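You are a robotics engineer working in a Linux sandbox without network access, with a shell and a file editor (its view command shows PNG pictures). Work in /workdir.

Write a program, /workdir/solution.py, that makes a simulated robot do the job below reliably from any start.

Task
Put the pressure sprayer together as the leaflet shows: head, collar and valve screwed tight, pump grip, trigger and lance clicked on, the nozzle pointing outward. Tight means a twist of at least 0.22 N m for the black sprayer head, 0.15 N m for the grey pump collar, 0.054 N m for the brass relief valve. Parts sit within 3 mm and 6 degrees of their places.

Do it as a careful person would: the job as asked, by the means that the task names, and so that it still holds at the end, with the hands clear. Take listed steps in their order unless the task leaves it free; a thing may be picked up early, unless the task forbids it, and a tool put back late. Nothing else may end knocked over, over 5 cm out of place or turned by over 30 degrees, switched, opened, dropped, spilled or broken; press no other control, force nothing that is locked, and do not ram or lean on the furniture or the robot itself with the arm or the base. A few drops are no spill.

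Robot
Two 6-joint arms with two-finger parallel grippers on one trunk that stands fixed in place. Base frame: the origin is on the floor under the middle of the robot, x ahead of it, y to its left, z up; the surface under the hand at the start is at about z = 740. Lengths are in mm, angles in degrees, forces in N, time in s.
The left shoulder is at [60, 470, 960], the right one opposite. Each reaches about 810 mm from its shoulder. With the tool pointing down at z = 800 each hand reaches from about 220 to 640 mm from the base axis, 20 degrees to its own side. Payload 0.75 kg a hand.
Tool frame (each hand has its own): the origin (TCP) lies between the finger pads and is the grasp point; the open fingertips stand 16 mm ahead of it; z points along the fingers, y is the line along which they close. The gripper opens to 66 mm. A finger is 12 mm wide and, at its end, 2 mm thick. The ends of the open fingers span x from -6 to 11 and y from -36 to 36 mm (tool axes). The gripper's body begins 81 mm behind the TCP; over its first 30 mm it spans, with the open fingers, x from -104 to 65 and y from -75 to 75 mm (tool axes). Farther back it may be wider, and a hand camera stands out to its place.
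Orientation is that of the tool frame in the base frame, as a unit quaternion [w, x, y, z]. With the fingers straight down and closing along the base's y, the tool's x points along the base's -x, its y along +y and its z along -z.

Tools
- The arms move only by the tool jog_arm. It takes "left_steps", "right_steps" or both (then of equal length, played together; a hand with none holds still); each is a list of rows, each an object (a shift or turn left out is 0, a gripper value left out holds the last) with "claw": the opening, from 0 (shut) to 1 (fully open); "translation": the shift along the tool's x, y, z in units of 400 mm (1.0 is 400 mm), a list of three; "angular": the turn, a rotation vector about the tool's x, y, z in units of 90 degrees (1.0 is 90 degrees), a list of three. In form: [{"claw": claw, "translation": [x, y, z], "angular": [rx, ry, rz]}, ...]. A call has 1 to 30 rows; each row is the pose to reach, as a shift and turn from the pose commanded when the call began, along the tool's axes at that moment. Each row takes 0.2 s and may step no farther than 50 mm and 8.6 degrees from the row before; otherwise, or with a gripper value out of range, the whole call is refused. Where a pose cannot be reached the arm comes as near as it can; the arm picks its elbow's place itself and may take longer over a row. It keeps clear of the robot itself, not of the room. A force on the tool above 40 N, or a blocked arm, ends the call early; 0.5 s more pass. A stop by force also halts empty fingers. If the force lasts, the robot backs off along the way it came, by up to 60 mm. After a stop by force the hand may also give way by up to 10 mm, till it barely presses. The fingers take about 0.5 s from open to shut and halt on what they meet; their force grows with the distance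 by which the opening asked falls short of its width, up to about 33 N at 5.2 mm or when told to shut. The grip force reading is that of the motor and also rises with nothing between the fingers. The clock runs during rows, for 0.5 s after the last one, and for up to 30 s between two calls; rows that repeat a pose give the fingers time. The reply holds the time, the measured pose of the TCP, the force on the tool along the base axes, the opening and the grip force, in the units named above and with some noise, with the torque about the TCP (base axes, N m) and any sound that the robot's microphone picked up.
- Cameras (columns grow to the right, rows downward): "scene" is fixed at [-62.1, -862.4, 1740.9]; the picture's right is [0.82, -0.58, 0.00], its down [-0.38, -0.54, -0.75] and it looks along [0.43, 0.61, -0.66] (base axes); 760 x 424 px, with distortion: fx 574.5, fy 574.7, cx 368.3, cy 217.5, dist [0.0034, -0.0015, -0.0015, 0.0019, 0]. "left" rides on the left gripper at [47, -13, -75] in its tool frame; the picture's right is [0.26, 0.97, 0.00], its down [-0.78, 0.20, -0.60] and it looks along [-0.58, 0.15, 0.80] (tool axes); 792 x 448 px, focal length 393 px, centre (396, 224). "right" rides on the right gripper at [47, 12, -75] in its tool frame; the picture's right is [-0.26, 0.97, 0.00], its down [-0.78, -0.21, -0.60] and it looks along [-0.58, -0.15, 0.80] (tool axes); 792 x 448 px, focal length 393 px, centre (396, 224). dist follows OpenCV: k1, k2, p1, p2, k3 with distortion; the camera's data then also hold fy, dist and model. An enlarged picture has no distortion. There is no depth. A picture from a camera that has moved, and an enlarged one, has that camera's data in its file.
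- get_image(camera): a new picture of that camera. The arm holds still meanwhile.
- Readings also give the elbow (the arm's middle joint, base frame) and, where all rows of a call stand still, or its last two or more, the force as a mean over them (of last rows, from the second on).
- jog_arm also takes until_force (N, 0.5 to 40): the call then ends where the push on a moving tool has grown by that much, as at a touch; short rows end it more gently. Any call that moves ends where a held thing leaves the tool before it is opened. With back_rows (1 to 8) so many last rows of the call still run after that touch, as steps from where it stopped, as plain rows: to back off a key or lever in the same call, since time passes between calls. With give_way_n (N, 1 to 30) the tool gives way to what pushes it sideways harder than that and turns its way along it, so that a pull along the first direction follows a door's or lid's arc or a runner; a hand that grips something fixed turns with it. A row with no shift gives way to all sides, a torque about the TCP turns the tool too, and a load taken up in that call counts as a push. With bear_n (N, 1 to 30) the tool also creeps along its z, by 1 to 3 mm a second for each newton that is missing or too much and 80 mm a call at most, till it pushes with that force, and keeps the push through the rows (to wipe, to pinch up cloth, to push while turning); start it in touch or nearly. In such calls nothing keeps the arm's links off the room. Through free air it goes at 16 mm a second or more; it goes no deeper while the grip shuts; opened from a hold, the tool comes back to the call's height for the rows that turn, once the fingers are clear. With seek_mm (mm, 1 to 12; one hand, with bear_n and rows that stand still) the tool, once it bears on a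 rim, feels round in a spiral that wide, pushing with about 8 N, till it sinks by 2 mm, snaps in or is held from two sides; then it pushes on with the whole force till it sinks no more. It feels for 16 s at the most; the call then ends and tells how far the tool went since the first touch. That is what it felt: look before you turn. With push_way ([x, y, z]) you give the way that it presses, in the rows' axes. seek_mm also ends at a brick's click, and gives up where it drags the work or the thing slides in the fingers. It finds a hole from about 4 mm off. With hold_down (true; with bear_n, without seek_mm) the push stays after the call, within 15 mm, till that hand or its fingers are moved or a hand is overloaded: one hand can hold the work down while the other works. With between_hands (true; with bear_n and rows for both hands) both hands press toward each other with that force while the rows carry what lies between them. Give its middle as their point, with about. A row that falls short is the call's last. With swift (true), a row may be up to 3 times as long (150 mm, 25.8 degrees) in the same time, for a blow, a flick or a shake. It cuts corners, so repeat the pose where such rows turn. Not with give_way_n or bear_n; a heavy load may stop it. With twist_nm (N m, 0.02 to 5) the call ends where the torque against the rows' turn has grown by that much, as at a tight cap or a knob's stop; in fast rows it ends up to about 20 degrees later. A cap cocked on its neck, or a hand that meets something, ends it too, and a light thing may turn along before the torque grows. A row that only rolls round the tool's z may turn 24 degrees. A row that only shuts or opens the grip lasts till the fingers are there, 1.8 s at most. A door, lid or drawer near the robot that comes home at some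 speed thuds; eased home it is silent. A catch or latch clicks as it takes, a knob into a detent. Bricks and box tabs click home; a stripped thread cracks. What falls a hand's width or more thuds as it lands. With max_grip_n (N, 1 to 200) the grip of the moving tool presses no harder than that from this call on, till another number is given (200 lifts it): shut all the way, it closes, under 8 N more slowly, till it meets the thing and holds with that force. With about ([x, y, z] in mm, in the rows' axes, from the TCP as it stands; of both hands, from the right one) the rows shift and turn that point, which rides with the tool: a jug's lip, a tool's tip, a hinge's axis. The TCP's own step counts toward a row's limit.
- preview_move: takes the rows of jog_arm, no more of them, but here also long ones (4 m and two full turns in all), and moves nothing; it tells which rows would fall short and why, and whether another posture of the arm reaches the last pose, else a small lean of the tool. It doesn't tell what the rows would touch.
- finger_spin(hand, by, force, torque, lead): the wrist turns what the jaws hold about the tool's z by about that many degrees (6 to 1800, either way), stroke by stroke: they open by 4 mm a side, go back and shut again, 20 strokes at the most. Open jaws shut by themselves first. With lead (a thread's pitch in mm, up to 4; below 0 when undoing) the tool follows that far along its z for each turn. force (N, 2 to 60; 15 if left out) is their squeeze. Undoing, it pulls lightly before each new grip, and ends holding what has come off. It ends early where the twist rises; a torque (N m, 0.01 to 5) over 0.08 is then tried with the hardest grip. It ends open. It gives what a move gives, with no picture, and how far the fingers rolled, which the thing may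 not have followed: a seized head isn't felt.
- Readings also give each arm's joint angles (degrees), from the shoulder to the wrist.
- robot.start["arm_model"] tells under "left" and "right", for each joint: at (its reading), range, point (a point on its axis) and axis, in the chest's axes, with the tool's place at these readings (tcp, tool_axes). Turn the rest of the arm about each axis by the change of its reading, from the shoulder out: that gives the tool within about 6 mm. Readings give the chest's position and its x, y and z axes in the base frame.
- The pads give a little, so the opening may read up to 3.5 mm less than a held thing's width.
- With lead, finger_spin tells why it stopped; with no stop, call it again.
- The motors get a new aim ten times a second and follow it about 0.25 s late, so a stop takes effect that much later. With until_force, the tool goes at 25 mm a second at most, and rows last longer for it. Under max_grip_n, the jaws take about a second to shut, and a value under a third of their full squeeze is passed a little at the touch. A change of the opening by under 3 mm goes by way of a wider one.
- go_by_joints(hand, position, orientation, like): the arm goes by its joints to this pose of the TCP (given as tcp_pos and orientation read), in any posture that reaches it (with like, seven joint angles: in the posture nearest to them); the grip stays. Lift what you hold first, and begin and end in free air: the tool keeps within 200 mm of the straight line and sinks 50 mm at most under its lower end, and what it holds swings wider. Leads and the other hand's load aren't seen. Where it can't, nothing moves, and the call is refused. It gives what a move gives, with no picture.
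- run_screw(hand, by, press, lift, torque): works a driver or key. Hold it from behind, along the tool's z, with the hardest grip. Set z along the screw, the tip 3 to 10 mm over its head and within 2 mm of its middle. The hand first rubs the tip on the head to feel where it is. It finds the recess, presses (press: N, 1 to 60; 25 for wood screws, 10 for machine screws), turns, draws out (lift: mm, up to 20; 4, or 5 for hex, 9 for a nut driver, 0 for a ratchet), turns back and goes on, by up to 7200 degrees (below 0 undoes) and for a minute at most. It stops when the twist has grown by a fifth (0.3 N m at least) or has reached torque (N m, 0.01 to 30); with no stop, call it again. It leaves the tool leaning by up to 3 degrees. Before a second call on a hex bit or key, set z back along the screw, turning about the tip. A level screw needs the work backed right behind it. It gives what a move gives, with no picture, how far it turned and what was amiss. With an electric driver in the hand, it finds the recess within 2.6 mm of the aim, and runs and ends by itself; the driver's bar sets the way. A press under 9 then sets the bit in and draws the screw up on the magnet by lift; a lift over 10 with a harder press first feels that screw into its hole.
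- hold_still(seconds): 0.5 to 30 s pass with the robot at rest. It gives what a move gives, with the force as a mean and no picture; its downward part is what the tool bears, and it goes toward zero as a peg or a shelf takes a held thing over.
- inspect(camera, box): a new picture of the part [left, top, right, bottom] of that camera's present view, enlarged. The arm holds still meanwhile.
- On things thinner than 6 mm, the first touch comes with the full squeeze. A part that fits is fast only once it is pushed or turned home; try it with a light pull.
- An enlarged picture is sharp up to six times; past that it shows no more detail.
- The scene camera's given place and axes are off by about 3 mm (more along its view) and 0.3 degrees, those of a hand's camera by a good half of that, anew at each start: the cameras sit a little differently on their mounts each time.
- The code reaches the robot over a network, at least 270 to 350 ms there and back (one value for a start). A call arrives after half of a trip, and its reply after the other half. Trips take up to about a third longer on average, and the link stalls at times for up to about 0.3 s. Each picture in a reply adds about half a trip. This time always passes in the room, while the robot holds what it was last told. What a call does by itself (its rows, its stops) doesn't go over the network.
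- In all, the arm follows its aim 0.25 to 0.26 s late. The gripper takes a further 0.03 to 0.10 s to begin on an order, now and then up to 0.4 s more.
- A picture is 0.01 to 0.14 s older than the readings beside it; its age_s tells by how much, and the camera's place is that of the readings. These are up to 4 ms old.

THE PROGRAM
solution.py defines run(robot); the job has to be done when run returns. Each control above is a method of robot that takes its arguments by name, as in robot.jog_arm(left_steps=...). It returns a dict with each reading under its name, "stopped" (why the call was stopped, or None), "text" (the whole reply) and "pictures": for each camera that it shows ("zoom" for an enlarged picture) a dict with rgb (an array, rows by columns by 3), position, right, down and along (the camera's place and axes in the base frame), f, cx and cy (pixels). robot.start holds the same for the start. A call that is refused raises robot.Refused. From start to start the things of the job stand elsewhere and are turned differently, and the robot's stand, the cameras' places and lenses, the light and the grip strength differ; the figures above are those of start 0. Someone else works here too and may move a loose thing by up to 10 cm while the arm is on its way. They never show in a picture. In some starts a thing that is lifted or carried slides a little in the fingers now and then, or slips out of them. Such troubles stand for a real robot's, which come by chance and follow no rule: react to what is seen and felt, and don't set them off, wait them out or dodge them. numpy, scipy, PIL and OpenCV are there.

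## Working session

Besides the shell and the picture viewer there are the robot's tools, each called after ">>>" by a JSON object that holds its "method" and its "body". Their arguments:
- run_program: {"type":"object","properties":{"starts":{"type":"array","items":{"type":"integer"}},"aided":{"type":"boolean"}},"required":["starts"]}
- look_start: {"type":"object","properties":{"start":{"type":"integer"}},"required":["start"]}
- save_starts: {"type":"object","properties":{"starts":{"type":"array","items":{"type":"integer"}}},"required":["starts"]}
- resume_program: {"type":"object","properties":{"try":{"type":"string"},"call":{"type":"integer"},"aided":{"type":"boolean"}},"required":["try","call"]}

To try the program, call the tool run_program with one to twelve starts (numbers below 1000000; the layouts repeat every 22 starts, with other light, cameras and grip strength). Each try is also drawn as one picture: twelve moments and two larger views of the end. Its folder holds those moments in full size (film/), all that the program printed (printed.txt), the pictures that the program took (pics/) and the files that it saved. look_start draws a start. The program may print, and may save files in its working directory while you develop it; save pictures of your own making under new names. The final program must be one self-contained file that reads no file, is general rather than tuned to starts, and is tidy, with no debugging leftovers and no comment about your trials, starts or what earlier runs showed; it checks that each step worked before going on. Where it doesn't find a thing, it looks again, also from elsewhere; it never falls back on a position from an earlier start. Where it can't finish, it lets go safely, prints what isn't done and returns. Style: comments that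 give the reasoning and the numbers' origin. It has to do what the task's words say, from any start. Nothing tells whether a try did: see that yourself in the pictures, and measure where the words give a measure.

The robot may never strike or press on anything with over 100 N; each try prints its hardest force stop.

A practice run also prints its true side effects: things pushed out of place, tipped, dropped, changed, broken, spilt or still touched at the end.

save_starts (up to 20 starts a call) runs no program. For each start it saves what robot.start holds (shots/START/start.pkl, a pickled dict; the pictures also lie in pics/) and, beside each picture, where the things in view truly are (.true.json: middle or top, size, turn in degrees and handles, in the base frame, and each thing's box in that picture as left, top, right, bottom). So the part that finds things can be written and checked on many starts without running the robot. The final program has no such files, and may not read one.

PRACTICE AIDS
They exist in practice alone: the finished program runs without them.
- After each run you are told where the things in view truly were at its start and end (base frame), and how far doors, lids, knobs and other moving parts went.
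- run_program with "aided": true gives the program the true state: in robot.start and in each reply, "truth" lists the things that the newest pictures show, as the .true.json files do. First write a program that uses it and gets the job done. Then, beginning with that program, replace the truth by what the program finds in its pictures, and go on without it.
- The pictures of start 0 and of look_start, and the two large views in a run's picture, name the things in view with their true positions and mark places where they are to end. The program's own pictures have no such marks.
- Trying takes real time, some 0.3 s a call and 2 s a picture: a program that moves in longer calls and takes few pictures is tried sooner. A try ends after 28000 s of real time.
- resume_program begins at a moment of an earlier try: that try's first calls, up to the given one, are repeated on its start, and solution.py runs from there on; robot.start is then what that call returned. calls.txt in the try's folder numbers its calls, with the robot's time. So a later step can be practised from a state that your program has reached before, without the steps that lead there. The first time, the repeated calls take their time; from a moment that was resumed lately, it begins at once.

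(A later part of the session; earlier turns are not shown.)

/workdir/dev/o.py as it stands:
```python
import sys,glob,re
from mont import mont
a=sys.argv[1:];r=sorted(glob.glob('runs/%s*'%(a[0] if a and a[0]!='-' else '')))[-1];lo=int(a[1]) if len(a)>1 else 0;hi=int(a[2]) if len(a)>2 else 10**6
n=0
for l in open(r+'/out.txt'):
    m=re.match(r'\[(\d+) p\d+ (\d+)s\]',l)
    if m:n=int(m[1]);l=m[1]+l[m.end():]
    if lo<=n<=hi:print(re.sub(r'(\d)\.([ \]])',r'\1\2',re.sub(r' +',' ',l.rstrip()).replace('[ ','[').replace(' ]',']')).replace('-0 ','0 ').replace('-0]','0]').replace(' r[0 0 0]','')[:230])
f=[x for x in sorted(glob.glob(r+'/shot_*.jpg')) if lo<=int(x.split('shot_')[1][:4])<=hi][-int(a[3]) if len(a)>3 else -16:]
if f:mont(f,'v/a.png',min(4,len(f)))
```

View /workdir/v/a.png

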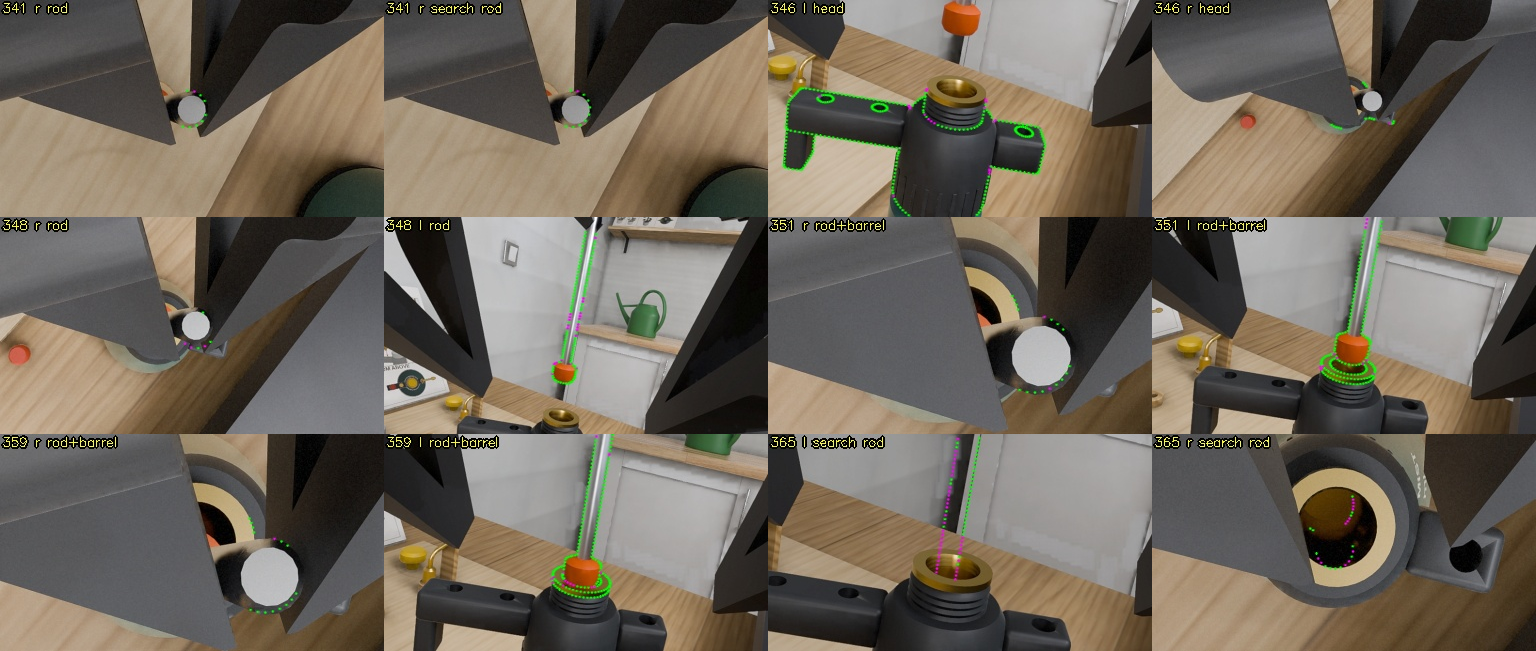

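```bash
cd /workdir && wc -l src/*.py && cat build && cat dev/s.sh dev/o.sh dev/ed.py
```

```text
   139 src/10_geometry.py
   200 src/20_solids.py
   109 src/25_parts.py
   266 src/30_arm.py
   240 src/40_camera.py
   148 src/50_fitting.py
   198 src/55_finding.py
   182 src/60_pilot.py
   126 src/65_grasps.py
   134 src/70_eyes.py
   125 src/75_hands.py
   143 src/80_sprayer.py
   197 src/85_screwing.py
   282 src/90_job.py
  2489 total
#!/bin/bash
# ./build            -> clean solution.py
# ./build dev/x.py   -> solution.py with dev hooks and that script appended
cd /workdir; cat src/*.py > dev/core.py
if [ -n "$1" ]; then cat dev/core.py dev/hook.py "$@" > solution.py; else cp dev/core.py solution.py; fi
python3 -m py_compile solution.py
#!/bin/bash
# s.sh RUNPREFIX : one summary per start
cd /workdir; for r in $(ls -d runs/${1:-$(ls runs | tail -1 | cut -c1-3)}*); do echo "== $r $(tail -1 $r/out.txt)"; grep DONE $r/out.txt | awk '{printf "%s@%s:%s ",$5,substr($1,2),$6}'; echo; grep -E 'PRINT|  <|CRASH|Error|^  File' $r/out.txt | grep -v 'heard: snap$' | sed -E 's/^\[([0-9]+) [^]]*\]/\1/; s/ +/ /g' | cut -c1-170 | head -${2:-14}; done
#!/bin/bash
# o.sh run [from [to]] : out.txt between these calls + montage of the last 20 shots in that range
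cd /workdir; ./py dev/o.py "$@"
def sub(f,*pairs):
    import glob
    f=glob.glob('/workdir/src/%s*'%f)[0] if f[0].isdigit() else f
    s=open(f).read()
    for a,b in pairs:
        assert s.count(a)==1,(f,a,s.count(a))
        s=s.replace(a,b)
    open(f,'w').write(s)
def swap(f,start,end,new):
    """replaces from `start` up to (not including) `end`"""
    import glob
    f=glob.glob('/workdir/src/%s*'%f)[0] if f[0].isdigit() else f
    s=open(f).read();assert s.count(start)==1,(f,start,s.count(start));i=s.index(start);j=s.index(end,i+1) if end else len(s)
    open(f,'w').write(s[:i]+new+s[j:])
```

```bash
cd /workdir && cat src/90_job.py
```

```text
# --------------------------------------------------------------------------------------
# The job
# --------------------------------------------------------------------------------------

ATTEMPTS = 6        # for each part


class Job:
    """Goes through the leaflet's steps, and checks each before the next."""

    def __init__(self, robot):
        self.rig, self.world = Rig(robot), World()
        self.pilot = Pilot(self.rig, self.world)
        self.eyes = Eyes(self.rig, self.world, self.pilot)
        self.hands = Hands(self.rig, self.world, self.pilot, self.eyes)
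        self.sprayer = Sprayer(self.world, self.eyes)
        self.yaw = 0.0          # how the part in hand is to arrive turned about its axis
        self.clicked = set()

    def run(self):
        self.eyes.survey()
        for part in self.world.parts.values():
            self.do(part)

    def do(self, part):
        for attempt in range(ATTEMPTS):
            try:
                if attempt:
                    self.recover(part, regrasp=attempt % 2 == 0)
                return self.stand_flask() if part is self.sprayer.flask else self.fit_on(part)
            except Trouble as trouble:
                print(f"{part.name}: {trouble}")
        raise Lost(f"the {part.name} would not go on in {ATTEMPTS} attempts")

    def stand_flask(self):
        """Sets the flask on the table before the board. Only there does an upright hand reach over it."""
        world, flask = self.world, self.sprayer.flask
        spots = carry(world.board.local, list(itertools.product((-240, -255, -270), range(-300, 301, 10), [-BOARD_THICKNESS])))
        near, far = np.sort([norm((spots - arm.shoulder)[:, :2]) for arm in self.rig.arms.values()], axis=0)
        cost = (np.maximum(0, near - 500) / 30 + np.maximum(0, far - 560) / 30 + world.off_board(spots) / 60
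                + (np.maximum(0, 160 - world.clearance(spots, [flask])) / 45) ** 3)
        place = shift(*spots[cost.argmin()])
        goals = [shift(z=30) @ place, place]
        if not flask.arm:
            self.yaw = self.hands.take(flask, goals).yaw
            self.hands.lift(flask.arm)
        arm = flask.arm
        self.eyes.look_in_hand(arm)
        self.choose_yaw(arm, goals)
        self.hands.put(arm, place @ spin(self.yaw))
        self.pilot.watch(self.rig.other(arm), ring(place, 30, [20, 80, 140]), 300, ignore=[flask])
        self.sprayer.locate([self.rig.other(arm), arm])

    def fit_on(self, part):
        step, sprayer = STEPS[part.name], self.sprayer
        if part.arm or not sprayer.holds(part) or not (part.name in THREADS or self.is_home(part)):
            arm = self.bring(part)
            if not sprayer.look_at(part, [self.rig.other(arm), arm]):
                raise Trouble(f"the {part.name} is not seen in its place")
        if part.name in THREADS:
            Screwer(self, part).run()
        if not self.is_home(part):
            raise Trouble(f"the {part.name} is not home")
        sprayer.add(part)

    def is_home(self, part):
        """The task allows 3 mm and 6 degrees; a little is kept for the error of measuring."""
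        offset = self.sprayer.offset(part)
        angle = np.degrees(norm(turn_vector(offset[:3, :3]))) if part.name == "lance" else angle_between(offset[:3, 2], UP)
        top = UP * part.skin[:, 2].max() * (part.name != "lance")      # the foot of a tube is out of sight
        return norm(carry(offset, top) - top) < 2.8 and angle < 4.5 and (part in self.clicked or not STEPS[part.name].clicks)

    def bring(self, part):
        """Takes the part, finds its way in, lowers or clicks it and lets go. Returns the arm."""
        step, sprayer = STEPS[part.name], self.sprayer
        inside = sprayer.holds(part) and part.name != "seal"
        if step.aside and not part.arm and not inside:
            self.face(part)
        goals = self.goals(part)
        if not part.arm and inside:
            self.yaw = heading(sprayer.offset(part)[:3, 0]) * (part.name != "lance")
            self.hands.take(part, [goals[-1] @ spin(self.yaw)], any_yaw=False)
        elif not part.arm:
            self.yaw = self.hands.take(part, goals, any_yaw=part.name != "lance").yaw
            self.hands.lift(part.arm)
        arm, snaps = part.arm, self.rig.link.snaps
        if not inside:
            self.hold_over(arm, goals)
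            for height, base in step.mouths:
                (self.hook if part.name == "seal" else self.enter)(arm, height, self.world.parts[base])
        if step.clicks:
            self.click(arm, snaps)
        elif part.name != "seal":
            self.lower(arm, step.rest)
        self.hands.release(arm)
        return arm

    def goals(self, part):
        """The part's poses high over its place, and where it is let go."""
        step = STEPS[part.name]
        return [self.sprayer.place(part, height) for height in (step.mouths[0][0] + 35, step.seat + step.rest)]

    def face(self, part):
        """Turns the sprayer if the part's hole is hard to reach as it stands."""
        @functools.cache
        def cost(angle):
            self.sprayer.turn(-angle)
            plans = plan_grasps(self.pilot, part, self.goals(part), part.turned)
            self.sprayer.turn(angle)
            return plans[0].cost if plans else 9.0

        if cost(0) > 3:
            best = min(range(0, 340, 20), key=lambda angle: angle / 300 + sum(cost((angle + by) % 360) for by in (-20, 0, 0, 20)))
            if cost(best) < cost(0) - 1:
                Screwer(self, self.world.parts["collar"]).turn_sprayer(best)

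    def choose_yaw(self, arm, goals):
        """Keeps the planned yaw if the part, as it now sits in the fingers, can arrive so; else the nearest."""
        part, grasp = arm.load, arriving(arm.load, inverse(arm.load.local))
        room = self.pilot.gauge(arm, arm.width + 8, [part], alone=True)
        for change in sorted(range(-180, 180, 10), key=abs) if part.name != "lance" else [0]:
            joints = [arm.joints_for(goal @ spin(self.yaw + change) @ grasp, 0.5) for goal in goals]
            if all(each is not None for each in joints) and room(joints[-1]) > -2.5:
                self.yaw += change
                return
        raise NoWay(f"the {part.name} can't be brought to its place as it is held")

    def tool_for(self, arm, height, base=None):
        """The tool's pose that has the held part at this height over its seat."""
        return self.sprayer.place(arm.load, height, base) @ spin(self.yaw) @ arriving(arm.load, inverse(arm.load.local))

    def height(self, arm, base=None):
        return arm.load.pose[2, 3] - self.sprayer.frame(base)[2, 3]

    def hold_over(self, arm, goals):
        """Carries the part over its place, has the other hand look from the side, and measures both."""
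        part, watcher = arm.load, self.rig.other(arm)
        mouth = STEPS[part.name].mouths[0][0]
        self.eyes.look_in_hand(arm)
        self.choose_yaw(arm, goals)
        self.pilot.travel(arm, self.tool_for(arm, mouth + 35))
        self.watch_mouth(arm, mouth)
        self.sprayer.locate([watcher, arm])
        self.eyes.look_in_hand(arm, [watcher])

    def watch_mouth(self, arm, height, anew=False):
        """The watching hand looks across the holding hand's line of sight; if `anew`, also across its own last."""
        watcher, mouth = self.rig.other(arm), self.sprayer.place(arm.load, height)
        unlike = [unit((mouth - each.camera_at(each.joints))[:3, 3]) for each in [arm] + [watcher] * anew]
        foot = arm.load.skin[arm.load.skin[:, 2] < 1]
        self.pilot.watch(watcher, ring(mouth, norm(foot).max() + 4, [2, 10, 20]), 220, 20, unlike, [arm.load])

    def measure(self, arm, height, base):
        """Fits the held part and the one that it is to meet in the same two pictures, so that the arms' errors drop out."""
        part, mouth = arm.load, self.sprayer.place(arm.load, height, base)
        points = np.vstack([carry(part.pose, part.skin[part.skin[:, 2] < 80]), ring(mouth, 25, [-20])])
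        views = self.eyes.views([arm, self.rig.other(arm)], points)
        doubts = {part: doubt(part, 2, 1.5), base: doubt(base, 1.5 if base.name == "rod" else 0, [1.5, 1.5, 1], 1.5)}
        if part not in self.eyes.fit(views, doubts):
            self.eyes.look_in_hand(arm, [self.rig.other(arm)])
        if base is self.sprayer.anchor:
            self.sprayer.align()

    def enter(self, arm, mouth, base):
        """Centres the part just over a mouth and sinks it; if it lands on the rim, lifts it and tries again."""
        part, step = arm.load, STEPS[arm.load.name]
        for attempt in range(6):
            if abs(self.height(arm, base) - mouth - 3) > 3 or attempt:
                self.pilot.glide(arm, self.tool_for(arm, mouth + 5, base))
                if attempt in (2, 4):
                    self.watch_mouth(arm, mouth, anew=True)
            self.measure(arm, mouth, base)
            arm.settle(self.tool_for(arm, mouth + 2, base), spread(1.8, np.array([step.play, step.play, 1.8])),
                       part.local[:3, 3], tries=25)
            for _ in range(int((self.height(arm, base) - mouth + 6) / 2.5) + 1):
                arm.sink(2.5)
                if self.height(arm, base) < mouth - 3:
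                    break
            self.measure(arm, mouth, base)
            if self.height(arm, base) < mouth - 2 and norm((part.pose - self.sprayer.place(part, mouth, base))[:2, 3]) < 3:
                return
        raise Trouble(f"the {part.name} keeps landing on the {base.name}")

    def hook(self, arm, mouth, strainer):
        """A finger is inside the seal, so it can't be lowered flat. Its far side is dipped over the
        strainer's collar and drawn up to it; let go, the near side falls into place."""
        seal = arm.load
        for beyond, rise, play in ((3, 8, 2.0), (2.5, -0.5, 1.1), (0.2, -1, 0.7)):
            for attempt in range(3):
                away = (self.sprayer.frame() @ spin(self.yaw))[:3, :3] @ far_side(inverse(seal.local))
                target, middle = shift(*away * beyond) @ self.tool_for(arm, mouth + rise, strainer), seal.local[:3, 3]
                tolerance = spread(3, play * np.array([1, 1, 1.6]))
                if attempt == 0:
                    self.pilot.glide(arm, target)
                elif norm(arm.miss(target, middle, arm.joints) / tolerance) < 1.4:
                    break
                arm.settle(target, tolerance, middle, tries=12)
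                self.measure(arm, mouth, strainer)

    def lower(self, arm, above_seat):
        """Leads the part down its axis until it is there or stops."""
        goal = STEPS[arm.load.name].seat + above_seat
        for _ in range(8):
            before = self.height(arm)
            if before < goal + 1.5:
                break
            self.pilot.glide(arm, self.tool_for(arm, max(before - 25, goal)), pace=0.2)
            if before - self.height(arm) < 0.3 * min(25, before - goal):
                break

    def click(self, arm, snaps):
        """Presses harder and harder until the catch is heard; it takes at about 7 N."""
        part = arm.load
        self.lower(arm, 2)
        joints = arm.joints
        for force in (5, 9, 13, 18, 24):
            arm.follow([arm.pressing(joints, push(self.sprayer, part, force))], 0.15, rest=2)
            if self.rig.link.snaps > snaps:
                self.clicked.add(part)
                break

    def recover(self, part, regrasp):
        """After trouble: frees the hands and finds out where the part is."""
        sprayer = self.sprayer
        self.rig.link.call("hold_still", seconds=1.5)       # what fell comes to rest
        for arm in self.rig.arms.values():
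            arm.relax()
            if arm.load and arm.width < 1.0:
                part.local, part.arm, arm.load = part.pose, None, None
            if not arm.load:
                Hands.open(arm, max(arm.opening, arm.width + 9))
                if self.pilot.gauge(arm, FULL_OPENING, alone=True)(arm.joints) < 15:
                    self.pilot.back_off(arm)
            elif part is not sprayer.flask and sprayer.holds(part):
                self.hands.release(arm)
            elif self.pilot.gauge(arm, alone=True)(arm.joints) < 15:
                self.hands.lift(arm)
            arm.go(arm.joints - SAG)
        if part.arm and regrasp:
            self.hands.put_aside(part.arm)
        elif not part.arm and not (self.is_on_sprayer(part) or part.local is not None and self.eyes.confirm(part)):
            self.eyes.seek(part, None if part.local is None else part.centre)

    def is_on_sprayer(self, part):
        """If the part was last known near its seat, both hands look for it there."""
        sprayer, (left, right) = self.sprayer, self.rig.arms.values()
        if part is sprayer.flask or part.local is None or norm(sprayer.offset(part)[:2, 3]) > 25:
            return False
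        mouth = sprayer.place(part, STEPS[part.name].mouths[-1][0])
        self.pilot.watch(left, ring(mouth, 20, [0, 15]), 260, ignore=[part])
        self.pilot.watch(right, ring(mouth, 20, [0, 15]), 260, unlike=[unit((mouth - left.tool)[:3, 3])], ignore=[part])
        sprayer.locate([left, right])
        return sprayer.look_at(part, [left, right])

    def finish(self):
        """Lets go safely and takes the hands clear."""
        for arm in self.rig.arms.values():
            with contextlib.suppress(Trouble):
                arm.relax()
                if arm.load and arm.load is not self.sprayer.flask and self.sprayer.holds(arm.load):
                    self.hands.release(arm)
                elif arm.load:
                    self.hands.lift(arm)
                    self.hands.put_aside(arm)
                elif self.world.board.local is not None and self.pilot.gauge(arm, alone=True)(arm.joints) < 10:
                    Hands.open(arm, max(arm.opening, arm.width + 9))
                    self.pilot.back_off(arm)
        for arm in self.rig.arms.values():
            with contextlib.suppress(Trouble):
                if self.world.board.local is not None:
                    self.pilot.park(arm)


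def run(robot):
    job = Job(robot)
    try:
        job.run()
        print("The sprayer is put together.")
    except (Trouble, Lost) as reason:
        missing = [name for name in STEPS if job.world.parts[name] not in job.sprayer.fitted]
        print(f"Stopped, because {reason}. Not done: {', '.join(missing)}.")
    job.finish()
```

```bash
cd /workdir && cat src/10_geometry.py src/20_solids.py src/25_parts.py
```

```text
"""Puts the pressure sprayer together."""
import contextlib
import functools
import itertools

import cv2
import numpy as np
from scipy.spatial import ConvexHull
from scipy.spatial.transform import Rotation

TABLE_Z, BOARD_THICKNESS = 740.0, 9.0
UP = np.array([0.0, 0.0, 1.0])
SIDES = ("left", "right")


class Trouble(Exception):
    """A step did not work; the message says what was seen or felt."""


class NoWay(Trouble):
    """A move was not begun, because it is out of reach or something is in the way."""


class Lost(Exception):
    """The job can't be finished."""


# --------------------------------------------------------------------------------------
# Poses: 4 x 4 matrices in mm. A twist is a rotation vector (rad) and a shift (mm).
# --------------------------------------------------------------------------------------

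def pose(rotation=None, position=(0, 0, 0)):
    result = np.eye(4)
    if rotation is not None:
        result[:3, :3] = rotation
    result[:3, 3] = position
    return result


def shift(x=0.0, y=0.0, z=0.0):
    return pose(position=(x, y, z))


def inverse(frame):
    return pose(frame[:3, :3].T, -frame[:3, :3].T @ frame[:3, 3])


def carry(frame, points):
    """Points given in a frame, expressed in that frame's parent."""
    return np.asarray(points, float) @ frame[:3, :3].T + frame[:3, 3]


def turn(vector):
    return Rotation.from_rotvec(vector).as_matrix()


def turn_vector(rotation):
    return Rotation.from_matrix(rotation).as_rotvec()


def turn_x(angle):
    c, s = np.cos(angle), np.sin(angle)
    return np.array([[1, 0, 0], [0, c, -s], [0, s, c]])


def turn_y(angle):
    c, s = np.cos(angle), np.sin(angle)
    return np.array([[c, 0, s], [0, 1, 0], [-s, 0, c]])


def turn_z(angle):
    c, s = np.cos(angle), np.sin(angle)
    return np.array([[c, -s, 0], [s, c, 0], [0, 0, 1]])


def spin(degrees):
    return pose(turn_z(np.radians(degrees)))


def twist_pose(twist):
    return pose(turn(twist[:3]), twist[3:6])


def pose_twist(frame):
    return np.r_[turn_vector(frame[:3, :3]), frame[:3, 3]]


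def spread(degrees, mm):
    """Standard deviations of a twist; each argument is one number or one for each axis."""
    return np.r_[np.radians(degrees) * np.ones(3), mm * np.ones(3)]


def norm(vectors):
    return np.linalg.norm(vectors, axis=-1)


def unit(vectors):
    return vectors / np.maximum(norm(vectors), 1e-12)[..., None]


def wrap(degrees):
    return (degrees + 180) % 360 - 180


def angle_between(a, b):
    return np.degrees(np.arccos(np.clip(np.dot(a, b), -1, 1)))


def swing(a, b):
    """The smallest rotation that takes the unit vector a to b."""
    axis = np.cross(a, b)
    if norm(axis) < 1e-9:
        axis = np.cross(a, np.roll(a, 1) + [0.3, 0.2, 0.1])
    return turn(unit(axis) * np.radians(angle_between(a, b)))


def heading(vector):
    return np.degrees(np.arctan2(vector[1], vector[0]))


def blend(a, b, share):
    rotation = a[:3, :3] @ turn(share * turn_vector(a[:3, :3].T @ b[:3, :3]))
    return pose(rotation, a[:3, 3] + share * (b[:3, 3] - a[:3, 3]))


def tool_axes(azimuth, pitch, roll=0.0):
    """The tool heads along `azimuth`, `pitch` below level; at roll 0 its camera hangs below."""
    azimuth, pitch, roll = np.radians([azimuth, pitch, roll])
    return turn_z(azimuth) @ turn_y(pitch + np.pi / 2) @ turn_z(roll)


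def nearest_point(origins, directions):
    """The point closest to several rays, and how well the rays cross (0 = parallel)."""
    across = np.eye(3) - directions[:, :, None] * directions[:, None, :]
    total = across.sum(0) + 1e-9 * np.eye(3)
    point = np.linalg.solve(total, np.einsum("nij,nj->i", across, origins))
    return point, np.linalg.eigvalsh(total)[0]


# --------------------------------------------------------------------------------------
# Solids. Each tells its distance from points, which points it hides from an eye, and the
# edges that the eye sees on it: rows of point, tangent and outward normal (0 on a crease).
# --------------------------------------------------------------------------------------

SKIN = 0.03     # edge points stand this far off their solid, so that it doesn't hide them


def spaced(length, step):
    """Evenly spaced shares of a length, about `step` apart."""
    count = max(1, round(length / step))
    return (np.arange(count)[:, None] + 0.5) / count


def edge_rows(points, tangent, outward):
    return np.stack(np.broadcast_arrays(points, tangent, outward), axis=1)


class Lathe:
    """A turned solid; the outline runs anticlockwise round its section, as (radius, height)."""

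    def __init__(self, *outline):
        self.corners = np.array(outline, float)
        self.sides = np.roll(self.corners, -1, axis=0) - self.corners
        self.normals = unit(self.sides[:, ::-1] * [1, -1])
        self.real = (self.corners[:, 0] > 0) | (self.sides[:, 0] != 0)     # the axis is no surface

    def distance(self, points):
        offset = np.c_[norm(points[:, :2]), points[:, 2]][:, None] - self.corners
        share = np.clip((offset * self.sides).sum(2) / (self.sides ** 2).sum(1), 0, 1)
        gap = norm(offset - share[..., None] * self.sides)[:, self.real].min(1)
        spans = (offset[..., 1] > 0) != (offset[..., 1] > self.sides[:, 1])
        crossings = spans & ((offset * self.normals).sum(2) * self.normals[:, 0] < 0)
        return np.where(crossings.sum(1) % 2, -gap, gap)

    def hides(self, points, eye):
        """Each side is part of the cone a r + b z = c; a ray meets it where a quadratic is zero."""
        corners, sides, normals = self.corners[self.real], self.sides[self.real], self.normals[self.real]
        (a, b), ray = normals.T, eye - points
        flat = [(u[:, :2] * v[:, :2]).sum(1, keepdims=True) for u, v in ((ray, ray), (ray, points), (points, points))]
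        rest, climb = (normals * corners).sum(1) - b * points[:, 2:], b * ray[:, 2:]
        square, half = a * a * flat[0] - climb ** 2, a * a * flat[1] + climb * rest
        root = half ** 2 * (1 + 1e-12) - square * (a * a * flat[2] - rest ** 2)
        with np.errstate(invalid="ignore", divide="ignore"):
            t = (np.array([-1, 1])[:, None, None] * np.sqrt(root) - half) / square
            radius = np.sqrt(abs(flat[0] * t * t + 2 * flat[1] * t + flat[2])) - corners[:, 0]
            height = points[:, 2:] + t * ray[:, 2:] - corners[:, 1]
            share = (radius * sides[:, 0] + height * sides[:, 1]) / (sides ** 2).sum(1)
            met = (t > 0) & (t < 1) & (share >= 0) & (share <= 1) & (abs(a * radius + b * height) < 0.01)
        return met.any(axis=(0, 2))

    @staticmethod
    def circle(radius, step):
        angle = 2 * np.pi * spaced(2 * np.pi * radius, step)
        return np.c_[np.cos(angle), np.sin(angle), 0 * angle]

    def surface(self, step):
        spots = [corner + share * side for corner, side in zip(self.corners[self.real], self.sides[self.real])
                 for share in np.linspace(0, 1, int(norm(side) / step) + 1, endpoint=False)]
        return np.vstack([self.circle(radius, step) * radius + UP * height for radius, height in spots])

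    def edges(self, eye, step):
        rows = [np.zeros((0, 3, 3))]
        for corner, side, normal, before in zip(self.corners, self.sides, self.normals, np.roll(self.normals, 1, 0)):
            bend = np.degrees(np.arctan2(before[0] * normal[1] - before[1] * normal[0], before @ normal))
            if corner[0] > 0:
                radial = self.circle(corner[0], step)
                points = radial * corner[0] + UP * corner[1]
                faces = [radial * n[0] + UP * n[1] for n in (before, normal)]
                facing = sum(((eye - points) * face).sum(1) > 0 for face in faces)
                outline, crease = (facing == 1) & (bend > 0), (facing == 2) & (abs(bend) > 60)
                outward = unit(faces[0] + faces[1])
                rows.append(edge_rows(points + SKIN * outward, np.cross(UP, radial),
                                      outward * outline[:, None])[outline | crease])
            # The two lines along which the view grazes this side.
            needed, possible = normal @ corner - normal[1] * eye[2], normal[0] * norm(eye[:2])
            if abs(needed) < possible:
                spots = corner + spaced(norm(side), step) * side + SKIN * normal
                for angle in np.arctan2(eye[1], eye[0]) + np.array([-1, 1]) * np.arccos(needed / possible):
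                    plane = np.array([[np.cos(angle), np.sin(angle), 0], UP])
                    rows.append(edge_rows(spots @ plane, unit(side) @ plane, normal @ plane))
        return np.vstack(rows)


class Hull:
    """The convex solid round some points."""

    def __init__(self, points):
        hull = ConvexHull(points)
        self.planes = np.unique(hull.equations.round(6), axis=0)
        face, corner = np.nonzero(hull.neighbors > np.arange(hull.nsimplex)[:, None])
        faces = hull.equations[np.c_[face, hull.neighbors[face, corner]], :3]
        ends = hull.points[hull.simplices[face[:, None], (corner[:, None] + [1, 2]) % 3]]
        flatness = (faces[:, 0] * faces[:, 1]).sum(1)
        real = flatness < 0.9999
        self.faces, self.ends, self.sharp = faces[real], ends[real], flatness[real] < 0.5

    def distance(self, points):
        """Exact beside a face, and too small (so on the safe side) beyond an edge."""
        return (points @ self.planes[:, :3].T + self.planes[:, 3]).max(1)

    def hides(self, points, eye, margin=0.0):
        height = points @ self.planes[:, :3].T + self.planes[:, 3] - margin
        climb = (eye - points) @ self.planes[:, :3].T + 1e-12
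        t = -height / climb
        return np.where(climb < 0, t, 0).max(1, initial=0) < np.where(climb > 0, t, 1).min(1, initial=1)

    def surface(self, step):
        points = np.vstack([a + spaced(norm(b - a), step) * (b - a) for a, b in self.ends] + list(self.ends))
        return points[np.unique((2 * points / step).round(), axis=0, return_index=True)[1]]

    def edges(self, eye, step):
        facing = (np.einsum("nij,nj->ni", self.faces, eye - self.ends[:, 0]) > 0).sum(1)
        long = norm(self.ends[:, 1] - self.ends[:, 0]) > step / 2
        rows = [np.zeros((0, 3, 3))]
        for i in np.flatnonzero(long & ((facing == 1) | (facing == 2) & self.sharp)):
            (a, b), outward = self.ends[i], unit(self.faces[i].sum(0))
            rows.append(edge_rows(a + spaced(norm(b - a), step) * (b - a) + SKIN * outward, unit(b - a),
                                  outward * (facing[i] == 1)))
        return np.vstack(rows)


class Mouth:
    """The rim of an upright hole in some other solid: an edge to see, and nothing more."""

    def __init__(self, middle, radius):
        self.middle, self.radius = middle + SKIN * UP, radius

    def distance(self, points):
        return norm(points - self.middle)

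    def hides(self, points, eye):
        return np.zeros(len(points), bool)

    def surface(self, step):
        return self.middle[None]

    def edges(self, eye, step):
        radial = Lathe.circle(self.radius, step / 2)
        return edge_rows(self.middle + self.radius * radial, np.cross(UP, radial), 0.0)


class Placed:
    """A solid set into a frame."""

    def __init__(self, solid, frame):
        self.solid, self.frame, self.back = solid, frame, inverse(frame)

    def distance(self, points):
        return self.solid.distance(carry(self.back, points))

    def hides(self, points, eye, **options):
        return self.solid.hides(carry(self.back, points), carry(self.back, eye), **options)

    def surface(self, step):
        return carry(self.frame, self.solid.surface(step))

    def edges(self, eye, step):
        rows = self.solid.edges(carry(self.back, eye), step) @ self.frame[:3, :3].T
        rows[:, 0] += self.frame[:3, 3]
        return rows


class Union:
    """Several solids as one."""

    def __init__(self, *solids):
        self.solids = solids

    def distance(self, points):
        return np.min([solid.distance(points) for solid in self.solids], axis=0)

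    def hides(self, points, eye, **options):
        return np.any([solid.hides(points, eye, **options) for solid in self.solids], axis=0)

    def surface(self, step):
        return np.vstack([solid.surface(step) for solid in self.solids])

    def edges(self, eye, step):
        return np.vstack([solid.edges(eye, step) for solid in self.solids])


def block(x, y, z, rounding=0.0):
    """A box between the given limits, its edges rounded."""
    corners = np.array(list(itertools.product(*[(low + rounding, high - rounding) for low, high in (x, y, z)])))
    ways = unit(np.array(list(itertools.product((-1.0, 0.0, 1.0), repeat=3))))
    return Hull((corners[:, None] + rounding * ways).reshape(-1, 3))


def tube(start, end, radius):
    way = np.subtract(end, start)
    solid = Lathe((0, 0), (radius, 0), (radius, norm(way)), (0, norm(way)))
    return Placed(solid, pose(swing(UP, unit(way)), start))


def loft(*sections):
    """The convex solid through rectangles, each given as z, x from, x to, y from, y to."""
    return Hull([(x, y, z) for z, *limits in sections for x in limits[:2] for y in limits[2:]])


# --------------------------------------------------------------------------------------
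# The things on the table
# --------------------------------------------------------------------------------------

class Thing:
    """A rigid thing. `local` is its pose in the base frame or, while an arm holds it, in the tool's."""

    def __init__(self, name, shape, colour=None, turned=True):
        self.name, self.shape, self.colour = name, shape, colour
        self.turned = turned        # looks the same all round its axis
        self.local = self.arm = None
        self.skin = shape.surface(6.0)
        self.middle = (self.skin.min(0) + self.skin.max(0)) / 2
        self.radius = norm(self.skin - self.middle).max()

    @property
    def pose(self):
        return self.local if self.arm is None else self.arm.tool @ self.local

    @property
    def centre(self):
        return carry(self.pose, self.middle)

    def pose_in(self, view):
        return self.local if self.arm is None else view.tools[self.arm.side] @ self.local

    def probes(self):
        """Some points in the thing, and some in the air close round it."""
        points = np.random.default_rng(0).uniform(self.skin.min(0) - 10, self.skin.max(0) + 10, (4000, 3))
        around = Hull(self.skin).distance(points)
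        return points[self.shape.distance(points) < 0][:150], points[(around > 3) & (around < 10)][:150]

    @functools.cache
    def rests(self, steadiness):
        """The poses in which the thing rests on z = 0, with its middle over the origin, and to which
        it comes back when it is tilted by `steadiness` degrees."""
        tilts = [turn_x(np.radians(tilt)) @ turn_z(np.radians(roll)) for tilt in range(0, 181, 2)
                 for roll in ([0] if self.turned or tilt % 180 == 0 else range(0, 360, 5))]
        ups = np.array(tilts)[:, 2]
        grid = np.array(list(itertools.product(*np.linspace(self.skin.min(0), self.skin.max(0), 30).T)))
        mass_centre = grid[self.shape.distance(grid) < 0].mean(0)
        heights = ((mass_centre - self.skin[ConvexHull(self.skin).vertices]) @ ups.T).max(0)
        frames = [spin(yaw) @ pose(tilt) @ shift(*-self.middle) for tilt, height in zip(tilts, heights)
                  if height <= heights[ups @ tilt[2] > np.cos(np.radians(steadiness + 0.1))].min()
                  for yaw in ([0] if self.turned and abs(tilt[2, 2]) > 0.99 else range(0, 360, 15))]
        return [shift(z=-carry(frame, self.skin)[:, 2].min()) @ frame for frame in frames]


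def cup(x, y, radius, height, bore):
    outline = (0, 0), (radius, 0), (radius, height), (bore, height), (bore, 0.1), (0, 0.1)
    return Placed(Lathe(*outline), shift(x, y))


# Where the handle and the short arm of the head have their holes (x), and their top (z).
VALVE_HOLE, TRIGGER_HOLE, LANCE_HOLE, DECK = -40.3, -70.3, 40.8, 46.0


def make_parts():
    """The parts in the leaflet's order. Sizes were measured in enlarged pictures; each frame
    stands at the part's foot with z along its axis, x towards the lance's side."""
    nozzle = Placed(Lathe((0, 0), (5.6, 0), (6.5, 10), (2.7, 18), (0, 18)), pose(turn_y(np.radians(76)), (40, 0, 65.7)))
    bends = [(0, 0, 35), (0, 0, 48.4), (3.2, 0, 54.6), (8.8, 0, 57.5), (40.5, 0, 65.9)]
    return [
        Thing("flask", colour="teal", shape=Lathe(
            (0, 0), (52, 0), (52, 9.8), (51.8, 9.8), (51.8, 16.7), (39.3, 64), (26.9, 106), (26.9, 128),
            (21.2, 133), (21.2, 149), (20.4, 150), (18.3, 150), (18.3, 10), (0, 10))),
        Thing("strainer", colour="pale", shape=Lathe(
            (0, 0), (16.8, 0), (16.8, 85), (21, 85), (21, 88), (16, 88), (16, 94.5), (15, 96), (14, 96), (14, 3), (0, 3))),
        Thing("seal", colour="red", shape=Lathe((17.2, 0), (21.2, 0), (21.2, 4.2), (17.2, 4.2))),
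        Thing("head", colour="black", turned=False, shape=Union(
            Lathe((22, 0), (26.4, 0), (26.4, 19), (26, 21), (26, 43.5), (21.9, 50), (16.5, 50), (16.5, 60.5),
                  (14, 62), (14, 28), (22, 28)),
            block((-87.6, -24), (-9.3, 9.3), (28.3, DECK), 2), block((24, 51.8), (-9.3, 9.3), (26.3, DECK), 2),
            block((-87.3, -76.3), (-8.7, 8.7), (4.5, 33), 2),
            Mouth((VALVE_HOLE, 0, DECK), 4.1), Mouth((TRIGGER_HOLE, 0, DECK), 4.1), Mouth((LANCE_HOLE, 0, DECK), 4.9))),
        Thing("barrel", colour="yellow", shape=Lathe(
            (0, 0), (10.4, 0), (12.6, 3), (12.6, 115), (16.1, 115), (16.1, 118), (11, 118), (11, 4), (0, 4))),
        Thing("rod", colour="pale", shape=Lathe(
            (0, 0), (8, 0), (10, 4), (10, 12.5), (4, 16), (4, 140.5), (3, 142), (0, 142))),
        Thing("collar", colour="pale", shape=Lathe(
            (17.5, 0), (21.2, 0), (21.2, 14.8), (20.2, 17), (4.5, 17), (4.5, 14), (17.5, 14))),
        Thing("grip", colour="yellow", shape=Lathe(
            (4.3, 0), (9, 0), (9, 10.5), (19, 15.6), (19, 25.3), (14.3, 30), (0, 30), (0, 12), (4.3, 12))),
        Thing("valve", colour="yellow", shape=Lathe(
            (0, 0), (2.7, 0), (3.7, 1), (3.7, 9), (7.9, 9), (7.9, 22.4), (7, 25), (3, 25), (3, 28), (0, 28))),
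        Thing("trigger", colour="red", shape=Lathe(
            (0, 0), (2.6, 0), (3.6, 1), (3.6, 9), (9.2, 9), (10.3, 11), (10.3, 20), (7.8, 23), (0, 23))),
        Thing("lance", colour="yellow", turned=False, shape=Union(
            Lathe((0, 0), (3.5, 0), (4.5, 1), (4.5, 14), (7.8, 14), (7.8, 33.7), (4.8, 36), (0, 36)),
            nozzle, *[tube(start, end, 3.1) for start, end in zip(bends, bends[1:])])),
    ]


# The three parts that come in holders of the board, in its frame.
HOLDERS = {"seal": shift(-90, 230, 8), "rod": shift(-90, -130, 0), "lance": shift(20, -300, 2) @ spin(-90)}


def make_fixtures():
    """What belongs to the board, in the frame of the middle of its top (x away from the robot)."""
    return [
        Thing("board", block((-160, 160), (-420, 420), (-BOARD_THICKNESS, 0)), turned=False),
        Thing("rails", Union(*[block((-115, -65), (y - 3, y + 3), (0, 8)) for y in (219, 241)])),
        Thing("barrel cup", cup(-60, 330, 19, 23, 13.5)), Thing("rod cup", cup(-90, -130, 17.3, 21, 11.2)),
        Thing("valve cup", cup(20, -140, 11.5, 10, 5)), Thing("trigger cup", cup(20, -220, 11.5, 10, 5)),
        Thing("lance cup", Union(cup(20, -300, 12, 16, 5.5), block((9, 31), (-338.5, -329.5), (0, 62)))),
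        Thing("leaflet", loft((-9, 172, 400, -395, 55), (260, 340, 400, -395, 55))),
    ]
```

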